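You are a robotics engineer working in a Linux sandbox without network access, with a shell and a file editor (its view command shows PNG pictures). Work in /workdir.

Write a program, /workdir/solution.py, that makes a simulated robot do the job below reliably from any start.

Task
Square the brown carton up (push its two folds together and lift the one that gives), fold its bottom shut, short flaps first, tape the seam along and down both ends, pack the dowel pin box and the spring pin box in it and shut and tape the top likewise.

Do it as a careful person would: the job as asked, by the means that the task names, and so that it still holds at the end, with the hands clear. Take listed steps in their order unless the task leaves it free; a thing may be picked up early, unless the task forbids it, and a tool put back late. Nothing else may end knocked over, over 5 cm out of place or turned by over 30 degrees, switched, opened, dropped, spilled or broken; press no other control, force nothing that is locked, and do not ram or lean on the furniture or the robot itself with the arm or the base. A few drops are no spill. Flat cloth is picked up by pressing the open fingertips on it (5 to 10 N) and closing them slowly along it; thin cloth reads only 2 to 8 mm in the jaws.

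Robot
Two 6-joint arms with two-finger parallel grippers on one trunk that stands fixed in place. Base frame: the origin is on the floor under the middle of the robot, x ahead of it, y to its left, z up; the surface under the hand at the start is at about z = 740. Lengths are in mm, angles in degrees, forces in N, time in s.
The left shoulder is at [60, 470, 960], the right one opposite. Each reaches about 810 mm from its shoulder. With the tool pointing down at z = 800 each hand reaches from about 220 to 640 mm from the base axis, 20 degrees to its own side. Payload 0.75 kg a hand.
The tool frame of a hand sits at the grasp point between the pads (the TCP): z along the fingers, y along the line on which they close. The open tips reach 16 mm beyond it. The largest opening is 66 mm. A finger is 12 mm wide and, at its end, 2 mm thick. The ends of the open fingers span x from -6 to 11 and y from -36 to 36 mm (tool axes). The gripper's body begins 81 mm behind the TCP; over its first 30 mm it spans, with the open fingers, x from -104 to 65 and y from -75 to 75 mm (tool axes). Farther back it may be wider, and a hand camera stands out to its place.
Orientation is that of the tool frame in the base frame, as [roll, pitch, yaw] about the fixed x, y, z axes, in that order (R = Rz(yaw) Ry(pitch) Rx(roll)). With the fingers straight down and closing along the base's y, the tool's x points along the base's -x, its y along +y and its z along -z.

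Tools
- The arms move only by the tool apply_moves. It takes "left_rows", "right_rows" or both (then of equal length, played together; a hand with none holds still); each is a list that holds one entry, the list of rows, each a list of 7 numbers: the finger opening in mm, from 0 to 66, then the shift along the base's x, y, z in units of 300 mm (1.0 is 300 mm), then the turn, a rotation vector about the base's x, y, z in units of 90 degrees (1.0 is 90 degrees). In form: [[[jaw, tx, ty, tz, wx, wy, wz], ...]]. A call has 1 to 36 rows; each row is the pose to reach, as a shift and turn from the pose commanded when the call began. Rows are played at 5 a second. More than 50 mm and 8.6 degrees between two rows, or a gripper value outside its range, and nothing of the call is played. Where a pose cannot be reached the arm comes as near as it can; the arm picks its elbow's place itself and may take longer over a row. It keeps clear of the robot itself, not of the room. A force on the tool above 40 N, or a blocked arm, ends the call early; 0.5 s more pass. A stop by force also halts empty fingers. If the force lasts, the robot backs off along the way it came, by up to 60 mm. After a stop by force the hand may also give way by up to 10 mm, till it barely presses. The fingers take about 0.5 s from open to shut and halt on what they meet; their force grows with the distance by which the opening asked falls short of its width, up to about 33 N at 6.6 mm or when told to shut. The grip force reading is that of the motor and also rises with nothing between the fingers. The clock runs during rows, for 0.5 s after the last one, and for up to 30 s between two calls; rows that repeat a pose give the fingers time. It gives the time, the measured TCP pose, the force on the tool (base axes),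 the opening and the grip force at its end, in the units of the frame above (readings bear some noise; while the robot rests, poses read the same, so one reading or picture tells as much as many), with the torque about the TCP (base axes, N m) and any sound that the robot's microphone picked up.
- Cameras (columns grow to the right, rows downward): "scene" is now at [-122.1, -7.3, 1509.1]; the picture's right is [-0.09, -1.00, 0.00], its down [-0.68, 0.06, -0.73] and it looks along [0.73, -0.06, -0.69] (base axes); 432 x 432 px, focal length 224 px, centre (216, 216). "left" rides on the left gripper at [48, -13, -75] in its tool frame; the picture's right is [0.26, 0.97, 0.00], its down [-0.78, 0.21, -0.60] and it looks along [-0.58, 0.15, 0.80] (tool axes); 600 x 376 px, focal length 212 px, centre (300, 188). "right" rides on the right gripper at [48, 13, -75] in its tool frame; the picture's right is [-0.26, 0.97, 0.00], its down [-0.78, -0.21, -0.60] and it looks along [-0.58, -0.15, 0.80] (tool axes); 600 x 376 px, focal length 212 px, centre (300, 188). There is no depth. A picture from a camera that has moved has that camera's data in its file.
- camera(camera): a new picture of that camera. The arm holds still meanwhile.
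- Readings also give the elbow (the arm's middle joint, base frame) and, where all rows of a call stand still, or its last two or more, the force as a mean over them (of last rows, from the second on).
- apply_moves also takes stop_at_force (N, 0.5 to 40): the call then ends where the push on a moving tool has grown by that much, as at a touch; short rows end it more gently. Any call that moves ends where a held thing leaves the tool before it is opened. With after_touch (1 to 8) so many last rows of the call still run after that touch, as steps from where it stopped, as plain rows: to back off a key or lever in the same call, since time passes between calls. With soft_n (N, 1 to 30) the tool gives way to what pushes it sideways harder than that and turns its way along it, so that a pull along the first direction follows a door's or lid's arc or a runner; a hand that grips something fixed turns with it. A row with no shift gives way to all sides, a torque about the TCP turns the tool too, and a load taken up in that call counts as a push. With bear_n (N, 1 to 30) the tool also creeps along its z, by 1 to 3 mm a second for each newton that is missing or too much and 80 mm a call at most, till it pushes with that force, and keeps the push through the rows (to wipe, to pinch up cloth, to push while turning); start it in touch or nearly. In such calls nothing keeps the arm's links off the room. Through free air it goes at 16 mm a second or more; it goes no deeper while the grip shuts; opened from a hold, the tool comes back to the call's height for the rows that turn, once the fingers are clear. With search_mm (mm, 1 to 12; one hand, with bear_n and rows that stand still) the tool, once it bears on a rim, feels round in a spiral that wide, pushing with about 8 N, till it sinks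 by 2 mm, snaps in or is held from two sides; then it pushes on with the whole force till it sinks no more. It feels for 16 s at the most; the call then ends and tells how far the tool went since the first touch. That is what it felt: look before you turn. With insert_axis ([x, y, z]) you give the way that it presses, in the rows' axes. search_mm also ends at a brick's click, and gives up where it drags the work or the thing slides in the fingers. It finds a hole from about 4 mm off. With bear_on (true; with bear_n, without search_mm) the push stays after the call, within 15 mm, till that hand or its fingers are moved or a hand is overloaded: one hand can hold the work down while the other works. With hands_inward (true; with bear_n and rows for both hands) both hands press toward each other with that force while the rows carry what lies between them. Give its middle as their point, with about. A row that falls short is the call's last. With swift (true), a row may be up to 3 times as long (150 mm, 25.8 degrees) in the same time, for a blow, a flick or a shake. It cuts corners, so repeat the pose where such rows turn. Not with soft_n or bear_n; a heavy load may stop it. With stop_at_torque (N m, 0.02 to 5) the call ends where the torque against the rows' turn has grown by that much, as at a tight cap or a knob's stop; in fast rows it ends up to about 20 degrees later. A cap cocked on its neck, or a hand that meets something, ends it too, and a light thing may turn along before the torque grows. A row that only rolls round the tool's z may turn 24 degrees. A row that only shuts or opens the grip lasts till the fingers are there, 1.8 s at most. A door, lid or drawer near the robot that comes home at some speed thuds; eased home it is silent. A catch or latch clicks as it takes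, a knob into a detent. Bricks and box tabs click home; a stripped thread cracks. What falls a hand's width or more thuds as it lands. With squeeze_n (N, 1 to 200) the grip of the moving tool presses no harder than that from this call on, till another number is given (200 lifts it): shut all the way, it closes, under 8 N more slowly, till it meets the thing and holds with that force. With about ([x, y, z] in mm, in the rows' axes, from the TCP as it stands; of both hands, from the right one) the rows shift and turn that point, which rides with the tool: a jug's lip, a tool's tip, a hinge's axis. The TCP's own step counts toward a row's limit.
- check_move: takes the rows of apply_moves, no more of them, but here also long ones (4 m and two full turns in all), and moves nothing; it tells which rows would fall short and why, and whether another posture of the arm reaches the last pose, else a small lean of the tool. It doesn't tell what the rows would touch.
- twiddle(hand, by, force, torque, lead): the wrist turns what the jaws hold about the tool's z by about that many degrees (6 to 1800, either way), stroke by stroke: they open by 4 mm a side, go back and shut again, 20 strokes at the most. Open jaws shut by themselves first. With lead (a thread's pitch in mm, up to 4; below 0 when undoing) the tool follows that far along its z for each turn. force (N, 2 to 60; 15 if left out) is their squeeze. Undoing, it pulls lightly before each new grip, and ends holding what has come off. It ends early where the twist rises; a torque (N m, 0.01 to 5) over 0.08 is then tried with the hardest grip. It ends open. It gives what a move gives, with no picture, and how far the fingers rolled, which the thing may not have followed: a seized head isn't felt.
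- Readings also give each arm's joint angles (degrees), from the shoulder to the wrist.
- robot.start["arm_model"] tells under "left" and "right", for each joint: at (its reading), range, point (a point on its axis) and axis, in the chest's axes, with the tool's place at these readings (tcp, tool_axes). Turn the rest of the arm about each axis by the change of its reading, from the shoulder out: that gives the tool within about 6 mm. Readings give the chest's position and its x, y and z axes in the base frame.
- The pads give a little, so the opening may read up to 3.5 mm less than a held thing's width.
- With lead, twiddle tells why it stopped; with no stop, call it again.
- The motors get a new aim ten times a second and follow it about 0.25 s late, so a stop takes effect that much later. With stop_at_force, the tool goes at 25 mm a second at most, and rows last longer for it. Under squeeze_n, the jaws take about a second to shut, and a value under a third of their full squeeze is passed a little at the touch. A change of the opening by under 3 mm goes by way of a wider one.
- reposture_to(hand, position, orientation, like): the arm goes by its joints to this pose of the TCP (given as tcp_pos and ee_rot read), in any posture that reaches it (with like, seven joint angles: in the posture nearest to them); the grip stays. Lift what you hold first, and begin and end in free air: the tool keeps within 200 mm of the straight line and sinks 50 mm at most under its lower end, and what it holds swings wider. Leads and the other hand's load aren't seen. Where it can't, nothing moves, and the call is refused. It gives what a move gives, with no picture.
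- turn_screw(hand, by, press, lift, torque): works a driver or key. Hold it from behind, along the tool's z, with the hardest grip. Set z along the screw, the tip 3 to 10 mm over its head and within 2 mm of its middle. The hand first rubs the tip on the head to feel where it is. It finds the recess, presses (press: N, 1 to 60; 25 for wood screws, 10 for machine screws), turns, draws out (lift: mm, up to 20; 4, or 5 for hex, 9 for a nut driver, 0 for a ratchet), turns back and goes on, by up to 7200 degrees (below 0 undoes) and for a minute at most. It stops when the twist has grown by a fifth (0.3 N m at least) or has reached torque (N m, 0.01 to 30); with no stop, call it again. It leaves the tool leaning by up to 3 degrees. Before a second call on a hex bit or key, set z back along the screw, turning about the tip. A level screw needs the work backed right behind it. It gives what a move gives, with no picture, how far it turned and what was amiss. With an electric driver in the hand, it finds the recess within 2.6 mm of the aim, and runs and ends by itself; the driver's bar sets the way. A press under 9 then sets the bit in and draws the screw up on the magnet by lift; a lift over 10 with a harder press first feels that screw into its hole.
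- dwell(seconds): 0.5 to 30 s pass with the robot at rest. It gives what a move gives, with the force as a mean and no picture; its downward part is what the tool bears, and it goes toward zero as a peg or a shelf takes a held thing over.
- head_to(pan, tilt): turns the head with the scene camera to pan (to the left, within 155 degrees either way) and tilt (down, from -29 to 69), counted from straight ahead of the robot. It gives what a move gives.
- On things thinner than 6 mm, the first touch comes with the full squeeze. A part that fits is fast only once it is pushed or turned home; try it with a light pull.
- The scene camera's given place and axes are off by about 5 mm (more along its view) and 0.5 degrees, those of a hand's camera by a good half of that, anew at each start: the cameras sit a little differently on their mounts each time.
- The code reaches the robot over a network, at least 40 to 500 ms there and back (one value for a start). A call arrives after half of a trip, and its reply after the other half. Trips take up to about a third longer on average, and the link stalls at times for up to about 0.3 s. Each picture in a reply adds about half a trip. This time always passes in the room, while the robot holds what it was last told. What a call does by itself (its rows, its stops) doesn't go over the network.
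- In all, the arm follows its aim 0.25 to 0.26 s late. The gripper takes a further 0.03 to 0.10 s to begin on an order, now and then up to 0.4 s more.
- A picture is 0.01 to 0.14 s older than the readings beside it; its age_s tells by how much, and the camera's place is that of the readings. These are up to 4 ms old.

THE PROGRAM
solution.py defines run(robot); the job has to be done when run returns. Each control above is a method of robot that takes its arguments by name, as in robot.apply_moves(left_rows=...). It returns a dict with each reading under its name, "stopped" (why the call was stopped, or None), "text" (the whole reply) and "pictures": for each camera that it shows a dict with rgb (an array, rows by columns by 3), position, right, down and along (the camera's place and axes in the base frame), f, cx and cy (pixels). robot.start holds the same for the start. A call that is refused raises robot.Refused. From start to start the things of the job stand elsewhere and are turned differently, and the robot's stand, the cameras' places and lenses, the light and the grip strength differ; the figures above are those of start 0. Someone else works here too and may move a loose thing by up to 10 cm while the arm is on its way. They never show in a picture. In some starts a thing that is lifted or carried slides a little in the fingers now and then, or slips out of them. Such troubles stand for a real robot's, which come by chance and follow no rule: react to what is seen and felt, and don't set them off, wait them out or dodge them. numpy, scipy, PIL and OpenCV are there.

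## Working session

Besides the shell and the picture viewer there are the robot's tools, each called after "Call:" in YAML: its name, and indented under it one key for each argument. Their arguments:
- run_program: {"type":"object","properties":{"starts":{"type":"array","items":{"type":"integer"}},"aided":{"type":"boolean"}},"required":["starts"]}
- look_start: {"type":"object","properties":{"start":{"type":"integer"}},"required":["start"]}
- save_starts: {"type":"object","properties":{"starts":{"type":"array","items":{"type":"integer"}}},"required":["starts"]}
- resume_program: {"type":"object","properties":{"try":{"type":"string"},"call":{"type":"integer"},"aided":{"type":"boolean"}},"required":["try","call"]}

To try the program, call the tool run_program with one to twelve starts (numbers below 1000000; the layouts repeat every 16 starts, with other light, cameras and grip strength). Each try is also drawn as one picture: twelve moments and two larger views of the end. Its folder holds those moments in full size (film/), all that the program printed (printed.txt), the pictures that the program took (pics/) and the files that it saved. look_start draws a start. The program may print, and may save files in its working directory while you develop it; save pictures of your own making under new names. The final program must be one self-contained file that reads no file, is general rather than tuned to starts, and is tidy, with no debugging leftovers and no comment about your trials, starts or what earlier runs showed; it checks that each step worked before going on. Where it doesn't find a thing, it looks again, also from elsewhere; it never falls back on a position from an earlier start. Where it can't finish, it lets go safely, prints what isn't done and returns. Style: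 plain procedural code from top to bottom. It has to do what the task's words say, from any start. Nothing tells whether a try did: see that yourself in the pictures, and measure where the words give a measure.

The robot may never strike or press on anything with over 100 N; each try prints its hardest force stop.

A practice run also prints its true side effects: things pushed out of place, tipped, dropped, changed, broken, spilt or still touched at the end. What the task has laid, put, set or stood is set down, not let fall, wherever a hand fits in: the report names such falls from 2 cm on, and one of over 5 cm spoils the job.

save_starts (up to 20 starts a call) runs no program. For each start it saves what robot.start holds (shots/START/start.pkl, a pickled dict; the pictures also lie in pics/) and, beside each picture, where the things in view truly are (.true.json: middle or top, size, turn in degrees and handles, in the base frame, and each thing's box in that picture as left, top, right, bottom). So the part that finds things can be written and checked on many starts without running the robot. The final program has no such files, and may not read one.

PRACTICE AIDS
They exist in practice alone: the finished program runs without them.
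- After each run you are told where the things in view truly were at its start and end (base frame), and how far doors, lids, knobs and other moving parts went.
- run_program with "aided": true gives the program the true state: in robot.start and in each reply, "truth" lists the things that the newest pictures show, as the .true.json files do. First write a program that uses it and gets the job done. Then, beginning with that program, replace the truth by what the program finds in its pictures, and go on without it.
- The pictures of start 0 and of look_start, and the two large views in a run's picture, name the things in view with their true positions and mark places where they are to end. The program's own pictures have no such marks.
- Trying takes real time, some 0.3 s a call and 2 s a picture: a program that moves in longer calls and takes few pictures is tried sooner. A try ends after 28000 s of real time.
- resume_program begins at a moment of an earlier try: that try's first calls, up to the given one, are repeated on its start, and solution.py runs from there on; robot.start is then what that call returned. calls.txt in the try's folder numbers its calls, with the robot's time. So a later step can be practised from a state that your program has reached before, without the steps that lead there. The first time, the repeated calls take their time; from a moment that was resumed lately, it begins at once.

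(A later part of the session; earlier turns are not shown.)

```bash
cd /workdir; cat exp/see.py
```

```text
# ---------------------------------------------------------------- pictures

PLATE = np.array([[[173, -700, 835], [0, 1400, 0], [-500, 0, 0]]], float)
TABLE_SPOTS = np.array([[x, y, TABLE] for x in range(290, 660, 20) for y in range(-420, 300, 20)], float)


def view_of(picture, camera="scene"):
    """A picture with its camera's geometry, and with its colours measured against those of the grey table."""
    eye, axes = vec(*picture["position"]), np.array([picture[k] for k in ("right", "down", "along")], float).T
    centre = vec(picture["cx"], picture["cy"]) - 0.5
    if camera == "scene":
        centre += state["picture shift"]
    else:
        (p, R), (p_read, R_read) = felt(camera), pose_of(camera)
        eye, axes = p + R @ R_read.T @ (eye - p_read), R @ R_read.T @ axes
    lens = np.array([[picture["f"], 0, centre[0]], [0, picture["f"], centre[1]], [0, 0, 1]])
    view = {"eye": eye, "matrix": lens @ np.linalg.inv(axes), "f": picture["f"], "rgb": picture["rgb"].astype(np.float32),
            "close": camera != "scene"}
    smooth = cv2.GaussianBlur(view["rgb"], (0, 0), 0.5) + 6
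    spots = project(view, TABLE_SPOTS[in_picture(view, TABLE_SPOTS)])
    colours = np.log(np.r_[np.column_stack([sample(smooth[..., k], spots) for k in range(3)]), [smooth.mean((0, 1))]] + 1e-3)
    tints = np.hypot(*np.diff(colours).T)
    greys = colours[tints <= max(0.25, tints.min())]
    view["tint"] = smooth / np.exp(np.median(greys - greys[:, 1:2], 0) + np.median(greys[:, 1])).astype(np.float32)
    view["red"], view["yellow"] = -np.diff(np.log(view["tint"])).transpose(2, 0, 1)
    view["light"] = np.log(view["rgb"].mean(2) + 10)
    return view


def look(camera="scene"):
    return view_of(call("camera", camera=camera)["pictures"][camera], camera)


def project(view, points):
    seen = (points - view["eye"]) @ view["matrix"].T
    return seen[..., :2] / np.maximum(seen[..., 2:], 1)


def in_picture(view, points):
    pixels = project(view, points)
    ahead = (points - view["eye"]) @ view["matrix"][2] > 1
    return ahead & (pixels > 0).all(-1) & (pixels < view["rgb"].shape[1::-1]).all(-1)


def rays_of(view, pixels):
    return np.concatenate([pixels, np.ones_like(pixels[..., :1])], -1) @ np.linalg.inv(view["matrix"]).T


def at_height(view, pixels, height):
    rays = rays_of(view, pixels)
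    return view["eye"] + rays * (view["eye"][2] - height) / np.maximum(-rays[..., 2:], 1e-3)


def all_pixels(view):
    return np.indices(view["rgb"].shape[:2])[::-1].transpose(1, 2, 0).astype(float)


def sample(image, pixels):
    return map_coordinates(image, [pixels[..., 1], pixels[..., 0]], order=1)


def mesh(pixels, margin, spacing):
    """A slanting grid of places in a picture that covers these ones."""
    slant = rz(14)[:2, :2]
    low, high = (pixels @ slant).min(0) - margin, (pixels @ slant).max(0) + margin
    return np.stack(np.meshgrid(*[np.arange(a, b, spacing) for a, b in zip(low, high)]), -1) @ slant.T


def cover(view, pixels, points, softness=1):
    """How much of each place in the picture lies within the convex outline of these points."""
    hull = cv2.convexHull(project(view, points).astype(np.float32))[:, 0]
    edges = np.roll(hull, -1, 0) - hull
    normals = edges[:, ::-1] * [1, -1] / (np.hypot(*edges.T)[:, None] + 1e-6)
    return np.clip(0.5 - (pixels @ normals.T - (hull * normals).sum(1)).max(-1) / softness, 0, 1)


def placed(pose, points):
    return pose[0] + points @ pose[1].T


def evidence(strength, least, most, blur=0.15):
    """From -1 to 1, whether a colour is there; at its borders the level is half its strength."""
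    level = np.clip(cv2.dilate(strength, np.ones((5, 5))) / 2, least, most)
    return np.clip((strength - level) / blur, -1, 1)


def blobs(view, mask, height, low, high):
    """The middles of a mask's patches that lie between two corners of the table, the largest first."""
    places = at_height(view, all_pixels(view), height)
    mask = mask & (places[..., :2] > low).all(-1) & (places[..., :2] < high).all(-1)
    count, labels = cv2.connectedComponents(mask.astype(np.uint8))
    sizes = np.bincount(labels[mask], minlength=count)
    return [places[labels == k].mean(0) for k in np.argsort(-sizes)[:4] if sizes[k] > 8]


def climb(worth, start, spread, rounds=14, crowd=32):
    """The parameters of the highest worth near a start, found by a shrinking crowd of guesses."""
    random = np.random.default_rng(0)
    mean, spread = np.array(start, float), np.array(spread, float)
    shape, weights = np.eye(len(mean)), np.log(crowd // 4 + 1) - np.log(np.arange(1, crowd // 4 + 1))
    weights /= weights.sum()
    for _ in range(rounds):
        moves = random.standard_normal((crowd // 2, len(mean))) @ np.linalg.cholesky(shape).T
        moves = np.r_[moves, -moves]
        best = moves[np.argsort([-worth(mean + spread * m) for m in moves])[:len(weights)]]
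        mean = mean + spread * (weights @ best)
        shape = 0.55 * shape + 0.45 * (best.T * weights) @ best
    return mean


def scan(worth, guess, index, values):
    return max((np.r_[guess[:index], value, guess[index + 1:]] for value in values), key=worth)


# ---------------------------------------------------------------- finding the carton

def carton_facets(guess, lying, sealed):
    """Walls and flaps, each as a corner and two edges.

    A guess holds x, y, course, the angle between the walls, and how far the flaps of the end that is up (or toward
    the robot) are folded in: the left, near, right and far one, as they stand at a course of 90 degrees."""
    a, wall = heading(guess[2]), max(guess[3], 2)
    c = np.cross(Z, a) if lying else Z
    centre = vec(*guess[:2], TABLE + 3.5 + 70 * sin(wall) if lying else HEIGHTS[1 if sealed else -1])
    slant = heading(wall)
    facets = []
    for fold, (middle, along, half, high) in zip(guess[4:], ((100 * X, slant, 70, SHORT_HINGE), (70 * slant, -X, 100, HALF_HIGH),
                                                             (-100 * X, -slant, 70, SHORT_HINGE), (-70 * slant, X, 100, HALF_HIGH))):
        out = vec(along[1], -along[0], 0)
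        corner, edge = middle + 3 * out - (half + 3) * along, (2 * half + 6) * along
        facets += [(corner - high * Z, edge, 2 * high * Z),
                   (corner + high * Z + 2 * along, edge - 4 * along, FLAP * (cos(fold) * Z - sin(fold) * out)),
                   (corner - high * Z, edge, -FLAP * (out if sealed else Z))]
    return np.array(facets) @ np.array([a, np.cross(c, a), c]) + [centre, 0 * X, 0 * X]


def facet_seen(view, rays, facets):
    """For each ray (a column), the number from 1 of the nearest facet that it meets, or 0."""
    spans = (facets - [view["eye"], 0 * X, 0 * X]).transpose(0, 2, 1) + 1e-6 * np.eye(3)
    near, s, t = (np.linalg.inv(spans).transpose(1, 0, 2).reshape(-1, 3).astype(np.float32) @ rays).reshape(3, len(facets), -1)
    near *= (np.minimum(s, t) >= 0) & (np.maximum(s, t) <= near)
    return np.concatenate([np.full_like(near[:1], 1e-9), near]).argmax(0)


def tan_of(view):
    """The evidence of brown card, which pales in glare; the stronger colours of tape roll and box count for neither side."""
    warm = view["red"] + view["yellow"]
    glare = np.clip((view["rgb"][..., 1] - 195) / 55, 0, 1)
    tan = evidence(np.maximum(warm, np.minimum(warm * (1 + 2.5 * glare), 0.5)), 0.17, 0.36)
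    tan = np.maximum(tan, np.minimum(4 * glare - 1.5, 0.5))
    return tan * np.clip((1.45 - warm) / 0.3, 0, 1) * (view["red"] < 0.7)


def carton_measure(view, shape, guess, margin, spacing, shading, edging):
    """A measure of how well a shape's outline, its edges and the shading of its faces match the picture near a guess."""
    facets = shape(guess)
    pixels = mesh(project(view, np.r_[facets[:, 0], facets.sum(1), facets[:, :2].sum(1), facets[:, ::2].sum(1)]), margin, spacing)
    rays = rays_of(view, pixels).reshape(-1, 3).T.astype(np.float32)
    tan, light = sample(tan_of(view), pixels), sample(view["light"], pixels)
    slope = cv2.GaussianBlur(cv2.dilate(np.hypot(*np.gradient(view["light"])), np.ones((3, 3), np.uint8)), (0, 0), 1)
    contrasts = [np.abs(np.diff(light, axis=k)) / np.delete(sample(slope, pixels) + 0.06, 0, k) - 0.15 * spacing for k in (0, 1)]
    weight = np.maximum(tan, 0).ravel()
    shade = weight * (light.ravel() - np.average(light.ravel(), weights=weight + 1e-6))

    def measure(trial):
        seen = facet_seen(view, rays, np.r_[shape(trial), PLATE]) % 13
        grid = seen.reshape(tan.shape)
        faces = (np.bincount(seen, shade) ** 2 / (np.bincount(seen, weight) + 5))[1:].sum()
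        edges = edging and sum(c[np.diff(grid, axis=k) != 0].sum() for k, c in enumerate(contrasts))
        return (tan[grid > 0].sum() + shading * faces) * spacing ** 2 + edging * edges

    return measure


def misfit(view, facets):
    """The share of a shape's outline in which the picture disagrees: no card inside it, or card next to it."""
    inside = facet_seen(view, rays_of(view, all_pixels(view)).reshape(-1, 3).T.astype(np.float32), np.r_[facets, PLATE]) % 13 > 0
    inside = inside.reshape(view["light"].shape).astype(np.uint8)
    core, near, wide = cv2.erode(inside, np.ones((3, 3))), cv2.dilate(inside, np.ones((5, 5))), cv2.dilate(inside, np.ones((19, 19)))
    tan = tan_of(view)
    return ((tan[core > 0] < -0.5).sum() + (tan[wide > near] > 0.3).sum()) / (inside.sum() + 1)


def fit_carton(view, lying, sealed, folds, walls, courses):
    """The guess that fits the picture best, with flaps, walls and course likely near these angles; its worth and misfit."""
    def shape(trial):
        return carton_facets(trial, lying, sealed)

    def worth_near(guess, *how):
        measure = carton_measure(view, shape, guess, *how)
        return lambda trial: (measure(trial) - 25 * np.log1p(((trial[4:] - folds) / 14) ** 2).sum()
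                              - (len(walls) == 1) * ((trial[3] - walls[0]) / 2) ** 2
                              - 0.5 * max(np.abs(wrap(trial[2] - np.array(courses), 180)).min() - 25, 0) ** 2)

    card = cv2.morphologyEx((tan_of(view) > 0.2).astype(np.uint8), cv2.MORPH_OPEN, np.ones((5, 5)))
    middles = blobs(view, card > 0, TABLE + 50, (120, -450), (720, 480))
    if not middles:
        return None, -np.inf, 1
    free = np.r_[1, 1, 1, max(walls) > 2, [not lying] * 4]
    starts = [np.r_[middles[0][:2], course, wall, folds] for course in courses for wall in walls]
    rough = worth_near(starts[0], 24, 3, 3, 0)
    guess = max((climb(rough, start, free * (20, 20, 12, 4 * len(walls), 1, 1, 1, 1), 7, 20) for start in starts), key=rough)
    guess = climb(worth_near(guess, 10, 1.8, 3, 0), guess, free * (8, 8, 4, 4, 12, 12, 12, 12), 12)
    fine = worth_near(guess, 7, 1, 1, 2)
    rivals = [guess]
    for step in () if lying else range(-24, 25, 6):
        rival = guess + step * np.r_[unit(guess[:2] - view["eye"][:2]), np.zeros(6)]
        for index in (7, 5, 4, 6):
            rival = scan(fine, rival, index, np.arange(-75, 125, 7) if step == 0 else rival[index] + np.arange(-42, 43, 7))
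        rivals.append(rival)
    rivals = sorted(rivals, key=fine)[-2:]
    guess = max((climb(fine, rival, free * (3, 2, 1.2, 1.5, 5, 5, 5, 5), 12) for rival in rivals), key=fine)
    guess[2:4] = wrap(guess[2] - 65, 180) + 65, max(guess[3], 2)
    return guess, worth_near(guess, 12, 1, 1, 2)(guess), misfit(view, shape(guess))


# ---------------------------------------------------------------- finding the fingers

OPEN_FINGERS = [np.array([[x * (4.5 + 0.22 * d), side * (33 + y * (2 + 0.44 * d)), 16 - d]
                          for x, y, d in product((-1, 1), (0, 1), (0, 62))]) for side in (1, -1)]
FINGERTIPS = np.array([[0, 34, 16], [0, -34, 16]], float)


def find_fingertips(view, empty, pose):
    """Where in the picture the open fingertips hide the flat carton, and how well they match (1 at best)."""
    across = frame(pose[0] - view["eye"], Y)[:, :2]
    scale = view["f"] / np.linalg.norm(pose[0] - view["eye"])
    grid = mesh(project(view, pose[0][None]), 110 * scale, 0.8).reshape(-1, 2)
    (red, tint), (red_before, tint_before) = ([sample(c, grid) for c in (v["rgb"][..., 0], v["rgb"][..., 0] - v["rgb"][..., 2])]
                                              for v in (view, empty))
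    kept = np.minimum(red / (red_before + 1), tint / np.maximum(tint_before, 10) + 0.3)
    card = sample(tan_of(empty), grid) > 0.3

    def moved(guess):
        return pose[0] + across @ guess[:2], matrix(np.radians(guess[2:])) @ pose[1]

    def outline(guess):
        return np.maximum(*[cover(view, pixels, placed(moved(guess), shape)) for shape in OPEN_FINGERS])

    guess = np.zeros(5)
    for radius, spread in ((55, 14), (40, 5), (34, 2)):
        tips = project(view, placed(moved(guess), FINGERTIPS))
        near = card & (np.linalg.norm(grid[:, None] - tips, axis=2).min(1) < radius * scale)
        if near.sum() < 50:
            return tips, 0
        pixels, hidden = grid[near], np.clip((0.55 * np.percentile(kept[near], 75) + 0.07 - kept[near]) / 0.3, -1, 1)
        guess = climb(lambda g: outline(g) @ hidden - ((g[2:] / 4) ** 2).sum(), guess, (spread, spread, 2, 2, 2), 10)
    return project(view, placed(moved(guess), FINGERTIPS)), 2 * outline(guess) @ (hidden > 0) / (outline(guess) + (hidden > 0)).sum()


# ---------------------------------------------------------------- finding the tape gun and the boxes

def cuboid(low, high):
    return np.array(list(product(*zip(low, high))), float)


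def drum(x, y, radius, low, high):
    return np.array([[x + radius * cos(a), y + radius * sin(a), z] for a in range(0, 360, 20) for z in (low, high)])


HANDLE, HUB, ROLL = cuboid((-58, -10, -13), (73, 10, 13)), drum(131, 30, 38, 24, 26), drum(131, 30, 54, -24, 24)
ROLLER = vec(236, -26, 0)
SIDE_PLATE = np.array([[x, y, -28] for x, y in ((62, -14), (60, 42), (163, 42), (248, -24), (240, -35))], float)
TAPE_RUN, ROLLER_END = np.array([[*end, z] for end in ((179, 54), (226, -31)) for z in (-24, 24)], float), drum(236, -26, 11, 24, 25)
BOX, LABEL = cuboid((-55, -22.5, -34), (55, 22.5, 0)), cuboid((-47, -16, 0), (47, 16, 0))
TIPPED_BOX = cuboid((-55, -17, -34), (55, 17, 11))


def colour_of(view, name):
    """The evidence of a paint; none either way where the picture is burnt out."""
    r, g, b = view["tint"].transpose(2, 0, 1) / np.clip(view["tint"].max(2), 0.4, 1)
    strength, *levels = {"red": (view["red"] - 0.7 * view["yellow"], 0.2, 0.5), "orange": (view["red"] + view["yellow"] - 0.5, 0.2, 0.5),
                         "blue": (b - r, 0.5, 0.6, 0.1) if view["close"] else (b - r, 0.14, 0.35, 0.1),
                         "yellow": (g - b - 0.85 * np.maximum(r - g, 0), 0.1, 0.15, 0.07)}[name]
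    return evidence(strength, *levels) * (view["rgb"].min(2) < 235)


def solids_measure(view, layers, pose, reach, hide=None):
    """How much evidence (in square mm) painted solids cover at a pose near this one, and the most that they could."""
    scale = view["f"] / np.linalg.norm(pose[0] - view["eye"])
    spacing = max(0.9, scale * reach / 7)
    corners = project(view, placed(pose, np.concatenate([np.concatenate(solids) for _, solids in layers])))
    pixels = mesh(np.clip(corners, 0, view["rgb"].shape[1::-1]), reach * scale, spacing).reshape(-1, 2)
    values = np.array([sample(image, pixels) for image, _ in layers]) * (spacing / scale) ** 2

    def measure(trial):
        covered = np.array([np.max([cover(view, pixels, placed(trial, s), spacing) for s in solids], 0) for _, solids in layers])
        total = (values * (hide(covered, (view["eye"] - trial[0]) @ trial[1]) if hide else covered)).sum(0)
        return total.sum(), np.abs(total).sum()

    return measure


def fit_on_table(view, models, starts, least, share=0.58, outline=None):
    """The pose near one of these in which one of the models fits best; None if under least square mm or too small a share agree.

    The first, rough fit goes by the outline's layers if there are such."""
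    def moved(pose, change):
        return pose[0] + change[:3], rz(change[3]) @ pose[1]

    def improved(layers, pose, reach, spread, rounds):
        measure = solids_measure(view, layers, pose, reach)
        pose = moved(pose, climb(lambda c: measure(moved(pose, c))[0] - c ** 2 @ (0.2, 0.2, 5, 0.2), np.zeros(4), spread, rounds, 20))
        return (*measure(pose), pose)

    def best(fits):
        return max(fits, key=lambda fit: 2 * fit[0] - fit[1])

    def fitted(layers):
        rough = best(improved(outline or layers, pose, 45, (14, 14, 0, 12), 8) for pose in starts)
        return improved(layers, rough[2], 18, (4, 4, 3 * view["close"], 3), 14)

    if not starts:
        return None
    agreed, most, pose = best(map(fitted, models))
    FIT[:] = agreed, most #d
    return pose if agreed > max(least, share * most) else None


def find_gun(view, near=None):
    """The pose of the gun's handle on the table, searched near a pose or everywhere."""
    red = colour_of(view, "red")
    layers = [(red, [HANDLE, HUB]), (0.3 * np.maximum(colour_of(view, "orange"), 0), [ROLL])]
    found = near and fit_on_table(view, [layers], [near], 2500, 0.7)
    patches = [] if found else blobs(view, red > 0.3, TABLE + 45, (200, -450), (750, 620))
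    starts = [(vec(*handle[:2], TABLE + 29), rz(bearing(hub - handle) - 13)) for handle, hub in product(patches, patches)
              if 60 < np.linalg.norm(hub - handle) < 190]
    return found or fit_on_table(view, [layers], starts, 2500, 0.7)


def find_fallen_gun(views, near=None):
    """The pose of a gun that rests on the table any way up, as one or more pictures show it."""
    def pose(guess):
        R = rz(guess[2]) @ ry(guess[3]) @ rx(guess[4])
        return vec(*guess[:2], TABLE - (np.r_[HANDLE, ROLL, SIDE_PLATE, ROLLER_END] @ R[2]).min()), R

    def hide(covered, eye):
        handle, roll, hub, plate = covered * [[1], [1], [eye[2] > 25], [eye[2] < -28]]
        return np.array([handle * (1 - roll), roll * (1 - np.maximum(hub, plate)), hub, plate])

    def improved(guess, reach, spread, rounds):
        measures = [solids_measure(view, layers, pose(guess), reach, hide) for view, layers in zip(views, paints)]
        guess = climb(lambda g: sum(m(pose(g))[0] for m in measures) - 40 * abs(wrap(g[4], 90)), guess, spread, rounds, 20)
        return (*np.sum([m(pose(guess)) for m in measures], 0), guess)

    paints = []
    for view in views:
        red, orange = colour_of(view, "red"), colour_of(view, "orange")
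        paints.append([(2 * red, [HANDLE]), (orange, [ROLL]), (red, [HUB]), (-0.3 * orange, [SIDE_PLATE])])
    if near:
        axes = [(near[0], course_of(near))]
    else:
        handles, rolls = (blobs(views[0], mask, TABLE + 45, (150, -450), (750, 620)) for mask in (red > 0.3, (orange > 0.3) & (red < 0)))
        axes = [(handle, bearing(roll - handle)) for handle, roll in product(handles, rolls) if 80 < np.linalg.norm(roll - handle) < 200]
    fits = [improved(vec(*p[:2], course, 0, rolled), 60, (15, 15, 12, 8, 2), 8) for p, course in axes for rolled in (0, 90, 180, 270)]
    fits = [improved(fit[2], 20, (5, 5, 3, 4, 4), 10) for fit in sorted(fits, key=lambda fit: -fit[0])[:2]]
    agreed, most, guess = max(fits, key=lambda fit: fit[0], default=(0, 1, None))
    FIT[:] = agreed, most #d
    return pose(guess) if agreed > max(5000, 0.3 * most) else None


def find_box(view, colour, near, shown, within):
    """The pose of a box's top in the part of the picture that is shown: near a pose if there is one, or within so far of it."""
    paint = colour_of(view, colour)
    glare = (view["rgb"][..., :2].min(2) > 243) * view["close"] * shown
    paint = np.where(glare, np.maximum(paint, 0), paint) * shown
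    upright = [(paint + 0.4 * glare, [BOX]), (-1.5 * paint, [LABEL])]
    tipped = [(0.4 * (np.maximum(paint, 0) + glare), [TIPPED_BOX]), (0.6 * paint, [TIPPED_BOX[1::2]])]
    closed = cv2.morphologyEx(np.pad(paint + 0.4 * glare, 50, constant_values=-1), cv2.MORPH_CLOSE, np.ones((91, 91)))
    filled = view["close"] and [(closed[50:-50, 50:-50], [BOX])]
    found = near and fit_on_table(view, [upright, tipped], [near], 900, 0.62 if filled else 0.42, filled)
    patches = [] if found else blobs(view, cv2.dilate(paint, np.ones((3, 3))) > 0.3, BOX_TOP - 10, (200, -450), (780, 520))
    starts = [(vec(*p[:2], BOX_TOP), rz(yaw)) for p in patches for yaw in range(0, 180, 45)
              if not near or np.linalg.norm(p - near[0]) < within]
    return found or fit_on_table(view, [upright, tipped] if near and within < np.inf else [upright], starts, 1200, 0.75)


def find_packed_box(view, carton, near):
    """The pose of a pale label that shows through the carton's opening."""
    opening = cover(view, all_pixels(view), placed(carton, cuboid((-98, -66, HALF_HIGH), (98, 66, HALF_HIGH))))
    pale = cv2.GaussianBlur(np.log(view["tint"][..., 2]), (0, 0), 0.7)
    floor = sample(pale, project(view, placed(carton, np.array([[x, -62, -50] for x in range(-80, 81, 10)]))))
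    return fit_on_table(view, [[(evidence(pale - np.percentile(floor, 30), 0.25, 0.45) * opening, [LABEL])]], [near], 700)


def find_held_gun(view, hold):
    """Where the roller is and how the gun is turned, in the left tool's axes; None if it is not near the expected hold."""
    p, R = felt("left")

    def held(change):
        G = matrix(np.radians(change[:3])) @ hold[1]
        return change[3:] + G @ (hold[1].T @ hold[0]), G

    def pose(change):
        roller, G = held(change)
        return p + R @ (roller - G @ ROLLER), R @ G

    red, darker = colour_of(view, "red"), cv2.blur(view["light"], (13, 13)) - view["light"]
    orange = np.maximum(colour_of(view, "orange"), -np.clip(1 + 6 * darker, 0, 1))
    layers = [(red, [HUB]), (np.maximum(red, 0), [HANDLE]), (orange, [ROLL, TAPE_RUN]), (np.clip(5 * darker - 1, -1, 3), [ROLLER_END])]
    change = np.zeros(6)
    for reach, spread, rounds in ((70, (5, 8, 5, 2, 2, 2), 8), (20, (2, 2, 2, 2, 2, 2), 14)):
        measure = solids_measure(view, layers, pose(change), reach)
        change = climb(lambda c: measure(pose(c))[0] - 40 * ((c / (5, 10, 5, 3, 3, 3)) ** 2).sum(), change, spread, rounds, 24)
    agreed, most = measure(pose(change))
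    FIT[:] = agreed, most #d
    return held(change) if agreed > 0.55 * most else None


def tape_contrast(view, middles, across):
    """How much deeper in colour, and how much brighter, places along a strip are than the card on both sides."""
    def across_strip(image):
        shifts = np.array([-50, -42, -8, 0, 8, 42, 50])[:, None, None] * across
        values = sample(image, project(view, middles + shifts))
        return values[2:5].mean(0) - np.minimum(values[:2].mean(0), values[5:].mean(0))

    return across_strip(view["red"] + view["yellow"]), across_strip(view["light"])


def outline_of(view, points):
    return cover(view, all_pixels(view), points)
```

```bash
cd /workdir; cat exp/flow.py
```

```text
# ---------------------------------------------------------------- keeping track of things

OUTLOOKS = {"pan": 5, "tilt": 52}, {"pan": -12, "tilt": 57}, {"pan": 22, "tilt": 46}
COLOURS = {"dowel pin box": "blue", "spring pin box": "yellow"}
UNFOLDED, AJAR, SHUT = np.zeros(4), vec(90, 48, 90, 48), np.full(4, 90.0)
GUN_ASIDE = vec(455, 159, TABLE + 29), np.eye(3)

known = {"up": 0, "bottom shut": False, "folds": UNFOLDED, "walls": (2,), "courses": (70, 110), "slots": {}, "doubts": []}
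places = {}


def search(find):
    """What find makes of the scene camera's picture, or else of those with the head turned elsewhere."""
    found = find(look())
    for outlook in OUTLOOKS[1:]:
        if found is None:
            call("head_to", **outlook)
            found = find(look())
            call("head_to", **OUTLOOKS[0])
    return found


def layout(case):
    """Whether the carton lies, and whether the end that is down or far is shut."""
    return case["up"] == 0, case["up"] > 0 or (case["up"] == 0 and case["bottom shut"])


def fit_as(view, **changes):
    case = {**known, **changes}
    return fit_carton(view, *layout(case), case["folds"], case["walls"], case["courses"])


def see_carton(**changes):
    """Find the carton, expecting it as it was but for these changes; its pose."""
    def find(view):
        known.setdefault("view", view)
        for courses in (known["courses"], (0, 45, 90, 135)):
            guess, _, wrong = fit_as(view, courses=courses)
            print('   fit',I(guess) if guess is not None else None,f'{wrong:.2f}',vs_truth(guess)) #d
            if wrong < 0.22:
                return guess
        return None

    known.update(changes)
    known.pop("view", None)
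    guess = search(find)
    if guess is None:
        raise Trouble("the carton was not found")
    facets = carton_facets(guess, *layout(known))
    known.update(pose=stance(*guess[:3], known["up"]), courses=(guess[2],), wall=guess[3], seen_folds=guess[4:],
                 corners=np.concatenate([facets[:, 0], facets.sum(1), facets[:, :2].sum(1), facets[:, ::2].sum(1)]))
    return known["pose"]


def check_unmoved():
    """Trouble if card shows next to the carton where the last look at it showed none."""
    before, outline = known["view"], outline_of(known["view"], known["corners"])
    bare = cv2.erode((tan_of(before) < -0.3).astype(np.uint8), np.ones((3, 3))) * cv2.dilate(outline, np.ones((61, 61)))
    news = cv2.erode((tan_of(look()) > 0.5) * bare, np.ones((2, 2))).sum()
    if news>10: print('   news',news) #d
    if news > 110:
        raise Trouble("the carton has been moved")


def closer_look(hand, find, expected, period):
    """A thing's pose as the hand's camera sees it from just above; Trouble if it has been moved."""
    seen = find(look(hand), expected) or raised(expected, -3)
    print('   closer',I(seen[0]-expected[0]),round(wrap(course_of(seen)-course_of(expected),period)),I(FIT)) #d
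    if (apart(seen, expected, period) > (30, 20)).any():
        raise Trouble("what the hand came for has been moved")
    return vec(*seen[0][:2], np.clip(seen[0][2], expected[0][2] - 7, expected[0][2] + 3)), seen[1]


def obstacles():
    corners = (known["corners"] - known["pose"][0]) @ known["pose"][1]
    return [(known["pose"], corners.min(0), corners.max(0)), ((0 * Z, np.eye(3)), (-400, -700, 0), (178, 700, 838)),
            ((0 * Z, np.eye(3)), (0, -900, 0), (900, 900, TABLE))]


def within_grasp(gun):
    if any((apart(gun, place) < (40, 28)).all() for place in (gun_rest(), places["gun's home"])):
        return True
    grip = handle_pose(within_roll(gun, lambda g: [handle_pose(g, 20)]), 20)
    return abs(course_of(gun)) < 40 and room("left", [grip, raised(grip, 130)]) > 0 and clearance(grip, HAND_SHAPE, obstacles()) > 5


def right_fallen_gun():
    """Find the gun however it lies, look at it from above too, and lay it down where it belongs."""
    gun = search(lambda view: find_fallen_gun([view]))
    if gun is None:
        raise Trouble("the tape gun was not found")
    scene, along = look(), heading(course_of(gun))
    above = [reachable("left", fingertips(placed(gun, 90 * X) * [1, 1, 0] + 1000 * Z, -Z, side * along)) for side in (1, -1)]
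    jaws(66, wait=0)
    come_over({"left": max(above, key=lambda pose: room("left", [pose]))})
    print('   fallen',I(gun[0]),I(100*gun[1][2]),I(FIT),gtruth()) #d
    gun = find_fallen_gun([scene, look("left")], gun) or gun
    print('   fallen',I(gun[0]),I(100*gun[1][2]),I(FIT),round(course_of(gun))) #d
    park("left")
    relay_gun(gun, gun_rest(), obstacles())


def see_gun(tries=3):
    """Find the gun on the table. It belongs where it was first seen, or where someone else has put it since."""
    last = places.get("gun")
    gun = search(lambda view: find_gun(view, last))
    if "gun's home" in places and not last and not (gun and within_grasp(gun)):
        if not tries:
            raise Trouble("the tape gun does not lie as it should")
        right_fallen_gun()
        return see_gun(tries - 1)
    if gun is None:
        raise Trouble("the tape gun was not found")
    if "gun's home" not in places or (last and apart(gun, last)[0] > 25):
        places["gun's home"] = gun
    places["gun"] = gun
    print('   gun',I(gun[0]),round(course_of(gun)),gun_vs_truth(gun)) #d
    return gun


def see_held_gun(expected):
    hold = search(lambda view: find_held_gun(view, expected))
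    if hold is None:
        raise Trouble("the tape gun does not hang right in the hand")
    print('   hold',I(hold[0]),I(np.degrees(rotvec(hold[1]@GUN_HOLD[1].T))),'true',hang_true(),I(FIT)) #d
    return hold


def box_finder(name):
    """A search for a box that leaves the carton and the roll of tape out of account."""
    def find(view, near, within=160):
        carton, middle = known["pose"], known["corners"].mean(0)
        others = [middle + 1.08 * (known["corners"] - middle), placed(places["gun"], ROLL)]
        box = find_box(view, COLOURS[name], near, 1 - np.maximum(*[outline_of(view, points) for points in others]), within)
        beside = box and (np.abs((box[0] - carton[0]) @ rz(course_of(carton)))[:2] > (115, 85)).any()
        return box if beside else None

    return find


def see_box(name):
    """Find a box on the table, with the hands' cameras if the carton hides it; None if no camera shows it."""
    find, last = box_finder(name), places.get(name)
    box = find(look(), last)
    for hand in HANDS[::-1] if last and last[0][1] < 0 else HANDS:
        if box is None:
            jaws(**{hand: 66}, wait=0)
            come_over({hand: fingertips(vec(480, 150 * SIDE[hand], 1000), X * sin(15) - Z * cos(15), Y)})
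            box = find(look(hand), last)
            park(hand)
    box = box or search(lambda view: find(view, last, np.inf))
    if box:
        places[name] = vec(*box[0][:2], BOX_TOP), box[1]
    print('   box',name[:3],box and I(box[0]),box_vs_truth(name,box)) #d
    return box and places[name]


def seam_taped():
    """Whether tape shows along the seam, where glare does not hide it, and down both ends."""
    pose = known["pose"]
    t = pose[1][:, 0]
    left, top = np.cross(Z, t), pose[0] + TOP * Z
    stations = np.arange(-90, 91, 15)
    seam = top + stations[:, None] * t
    deeper, brighter = tape_contrast(known["view"], seam, left)
    bare = (deeper < 0.12) & (sample(known["view"]["rgb"][..., 1], project(known["view"], seam)) < 200)
    gaps = bare[stations > 10].any() or (bare & (brighter < 0.03)).sum() > 3
    near = tape_contrast(known["view"], top - 104 * t - np.arange(20, 45, 6)[:, None] * Z, left)[0].mean()
    outlook = fingertips(top + 138 * t + 24 * left, -0.8 * t - 0.25 * left - 0.55 * Z, Z - 0.7 * t)
    jaws(66, wait=0)
    come_over({"left": outlook})
    move(outlook)
    far = tape_contrast(look("left"), top + 104 * t - np.arange(12, 25, 4)[:, None] * Z, left)[0].mean()
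    park("left")
    print('   tape',I(100*deeper),I(100*brighter[:7]),'gaps',int(gaps),f'near {near:.2f} far {far:.2f}') #d
    return not gaps and near > (0.03 if state["near end ripped"] else 0.1) and far > 0.25


# ---------------------------------------------------------------- the steps of the job

def let_go():
    """Stop pushing, open the fingers on whatever they hold, and take the hands away."""
    for hand in HANDS:
        arms[hand].update(push=0 * Z, trim=0 * Z, load=NO_LOAD)
        opening = reading(hand, "opening")
        jaws(**{hand: min(opening + 12, 66) if opening > arms[hand]["jaw"] + 1 else arms[hand]["jaw"]}, may_stop=True, squeeze_n=200)
        p, R = felt(hand)
        if p[2] < 1000:
            move(**{hand: reachable(hand, (p + 20 * Z - 25 * R[:, 2], R), arms[hand]["q"][4] < 0)}, step=10, may_stop=True)
    park()


def gun_rest():
    """Where the gun lies between its uses: at home, unless the carton needs that place."""
    return places["gun's home"] if places["gun's home"][0][1] > 150 else GUN_ASIDE


def use_gun(gun, then, work=None):
    """Take the gun, do some work with it, and lay it down again whatever happens."""
    try:
        take_gun(gun)
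        if work:
            work()
    finally:
        if arms["left"]["load"] is not NO_LOAD:
            places.pop("gun", None)
            if holds("left", 22, 6):
                move(hover("left", goal_of("left"), height=1080), step=15, may_stop=True)
                repose("left", arms["left"]["q"])
                put_gun(then)
    see_gun()


def bring(place, within):
    """Slew the standing carton to a place unless it is there within so many mm and degrees."""
    aim = place
    for firmness in (1, 1.15, 1.4, 1.7):
        if (apart(known["pose"], place) < within).all():
            return
        slew(known["pose"], aim, firmness)
        see_carton(courses=(course_of(known["pose"]), course_of(aim)))
        aim = aim[0], rz(np.clip(course_of(place) - course_of(known["pose"]), -8, 8)) @ place[1]


def work_place(up):
    return stance(333, -35, 91, up)


def lay_flat_ready():
    """Slide the flat carton to where both hands have room beside its folds."""
    y = min(gun_rest()[0][1] - 180, 50) - 170
    box_sides = [placed(places[name], BOX_OUTLINE)[:, 0].min() for name in COLOURS if name in places and abs(places[name][0][1] - y) < 220]
    spot = flat_pose(max(300, min([475] + box_sides) - 130), y, 90)
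    for _ in range(3):
        tube = known["pose"]
        flat = flat_pose(*(tube[0] - 70 * (1 - cos(known["wall"])) * tube[1][:, 0])[:2], course_of(tube))
        if (apart(flat, spot) < (22, 8)).all():
            break
        slide_flat(flat, spot)
        see_carton(courses=(course_of(tube), 90))
    if (apart(flat, spot) > (45, 15)).any():
        raise Trouble("the flat carton did not slide to its place")


def note_boxes():
    view = look()
    for name in COLOURS:
        box = box_finder(name)(view, places.get(name))
        if box:
            places[name] = box
        print('   box',name[:3],box and I(box[0]),box_vs_truth(name,box)) #d


def get_ready(attempt):
    see_gun()
    note_boxes()
    lay_flat_ready()
    calibrate(known["pose"])
    for name in ("gun", "gun's home"):
        del places[name]
    see_carton()
    see_gun()
    note_boxes()


def clear_gun_away(attempt):
    if gun_rest() is GUN_ASIDE:
        use_gun(see_gun(), GUN_ASIDE)


def square_carton(attempt):
    known["walls"] = (4, 35, 85) if attempt else (2,)
    if known["wall"] < 50:
        lay_flat_ready()
    if known["wall"] < 78:
        tube, wall = known["pose"], known["wall"]
        known["walls"] = 4, 35, 85
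        square_up(tube, wall, (3.5, 4.3, 2.8)[attempt % 3])
        see_carton()
    if known["wall"] < 78:
        raise Trouble("the carton did not stay square")
    known["walls"] = (90,)


def turn_over(motion, end, folds):
    """Give the carton a quarter turn, and see whether it looks more as it should now or as it did before."""
    up, proof = int(round(end[1][2, 2])), 0.97
    after = {"up": up, "folds": folds, "courses": (course_of(end),)}
    try:
        motion(known["pose"], end)
    except Trouble as trouble:
        print(f"While turning the carton over: {trouble}")
        let_go()
        proof = 1.035
    view = look()
    print('   turned',round(fit_as(view, **after)[1]/fit_as(view)[1],2)) #d
    if fit_as(view, **after)[1] < proof * fit_as(view)[1]:
        raise Trouble("the carton did not turn over")
    see_carton(**after)


def stand_on_top(attempt):
    turn_over(stand_up, stance(340, -45, 88, -1), UNFOLDED)


def lay_on_side(attempt):
    bring(stance(345, -45, 88, -1), (25, 10))
    turn_over(lay_down, stance(365, -45, 90, 0), UNFOLDED)


def stand_on_bottom(attempt):
    turn_over(stand_up, stance(326, -30, 87, 1), UNFOLDED)


def bend_flaps(motion, flaps, folds, least, most, attempt):
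    """Do a motion on two of the flaps, and see that they stay within these angles; a second time it has to do."""
    bring(work_place(known["up"]), (42, 11))
    motion(known["pose"])
    expected = known["folds"].copy()
    expected[flaps] = folds
    see_carton(folds=expected)
    seen = known["seen_folds"][flaps]
    if not attempt and ((seen < least) | (seen > most)).any():
        raise Trouble("a flap did not stay where it was bent")


def shut_short_flaps(attempt):
    bend_flaps(fold_short_flaps, [0, 2], 90, 55, 180, attempt)


def shut_long_flaps(attempt):
    bend_flaps(lambda pose: fold_long_flaps(pose, known["up"] > 0), [1, 3], 48, 22, 180, attempt)


def open_short_flaps(attempt):
    bend_flaps(spread_short_flaps, [0, 2], -20, -90, 10, attempt)


def open_long_flaps(attempt):
    bend_flaps(spread_long_flaps, [1, 3], (-65, -20), -120, (-50, 0), attempt)


def tape(attempt):
    if not attempt:
        known["strips"] = 0
    if "gun" not in places:
        see_gun()
    place = taping_place(known["up"])
    bring(place, (11, 4) if attempt else (17, 6))
    gun = see_gun()
    hold_flaps(known["pose"])
    use_gun(gun, gun_rest(), lambda: tape_seam(known["pose"]))
    see_carton(folds=SHUT)
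    if known["seen_folds"][1::2].min() < 70:
        known["folds"] = AJAR
        raise Trouble("the tape does not hold the flaps")
    known["bottom shut"] = True
    known["strips"] += 1
    if (state["strip torn"] and known["strips"] == 1) or not seam_taped():
        if known["strips"] < 3:
            raise Trouble("the tape is not all there")
        known["doubts"].append("a seam is held by tape, but tape was not seen all along it")


def choose_box():
    """The box that is best fetched next, and the plan for it."""
    boxes = {name: see_box(name) or places.get(name) for name in COLOURS if name not in known["slots"]}
    if not any(boxes.values()):
        raise Trouble("a box was not found")
    fixed = gun_blocks(places["gun"]) + open_carton_blocks(known["pose"])
    plans = {name: plan_fetch(box, fixed + [box_block(b) for b in boxes.values() if b and b is not box]) for name, box in boxes.items() if box}
    name = max(plans, key=lambda n: plans[n][0])
    if len(plans[name]) == 1:
        raise Trouble(f"the {name} is out of reach")
    print('   plan',name[:3],plans[name][1],I(plans[name][2][:2]),round(plans[name][4])) #d
    return name, *plans[name][1:4]


def pack_box(attempt):
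    bring(work_place(1), (42, 11))
    name, hand, spot, back = choose_box()
    for _ in range(3):
        if np.linalg.norm((spot - places[name][0])[:2]) > 1:
            rake(hand, places[name], spot, box_finder(name))
            places[name] = spot, places[name][1]
            check_unmoved()
            name, hand, spot, back = choose_box()
    slot = -sum(known["slots"].values()) or SIDE[hand]
    grip = take_box(hand, places.pop(name), back, box_finder(name))
    try:
        check_unmoved()
        stow_box(hand, grip, known["pose"], slot, 28 if known["slots"] else 24)
    except Trouble:
        if holds(hand, *BOX_WIDTHS) and arms[hand]["load"] is not NO_LOAD:
            put_box_back(hand, grip)
        raise
    pose = see_carton()
    inside = find_packed_box(known["view"], pose, (vec(*pose[0][:2], BOX_TOP + 10) + 26 * slot * pose[1][:, 0], rz(course_of(pose) + 90)))
    print('   in',inside and I((inside[0]-pose[0])@pose[1]),boxes_in()) #d
    if inside is None and see_box(name):
        raise Trouble(f"the {name} is not in the carton")
    known["slots"][name] = slot


def put_gun_home(attempt):
    gun, home = see_gun(), places["gun's home"]
    if (apart(gun, home) > (30, 26)).any():
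        if gun_rest() is GUN_ASIDE:
            bring(stance(345, -95, 88, 1), (30, 12))
        use_gun(gun, home)


STEPS = (("getting ready", get_ready), ("clearing the work place", clear_gun_away), ("squaring the carton up", square_carton),
         ("standing it bottom up", stand_on_top), ("folding the bottom's short flaps", shut_short_flaps),
         ("folding the bottom's long flaps", shut_long_flaps), ("taping the bottom", tape), ("laying the carton down", lay_on_side),
         ("standing it upright", stand_on_bottom), ("spreading the short flaps", open_short_flaps),
         ("spreading the long flaps", open_long_flaps), ("packing the first box", pack_box), ("packing the second box", pack_box),
         ("folding the top's short flaps", shut_short_flaps), ("folding the top's long flaps", shut_long_flaps),
         ("taping the top", tape), ("putting the tape gun back", put_gun_home))


def persist(name, step, tries=5):
    """Do a step; after trouble, let go, look again and do it anew. False if it could not be done."""
    for attempt in range(tries):
        try:
            if attempt or "view" not in known:
                let_go()
                see_carton()
            step(attempt)
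            return True
        except (Trouble, state["robot"].Refused) as trouble:
            print(f"Trouble while {name}: {trouble}")
            where() #d
    return False


def run(robot):
    state.update(robot=robot, reading=robot.start)
    for hand in HANDS:
        adopt(hand)
        arms[hand]["jaw"] = 66
    begin(robot) #d
    call("head_to", **OUTLOOKS[0])
    for k, (name, step) in enumerate(STEPS):
        if not stage(k,name): continue #d
        if not persist(name, step):
            print("Not done: " + ", ".join(name for name, _ in STEPS[k:]))
            with suppress(Trouble, robot.Refused):
                let_go()
            return
    print("Not sure: " + "; ".join(known["doubts"]) if known["doubts"] else "The carton is packed, shut and taped.")
```

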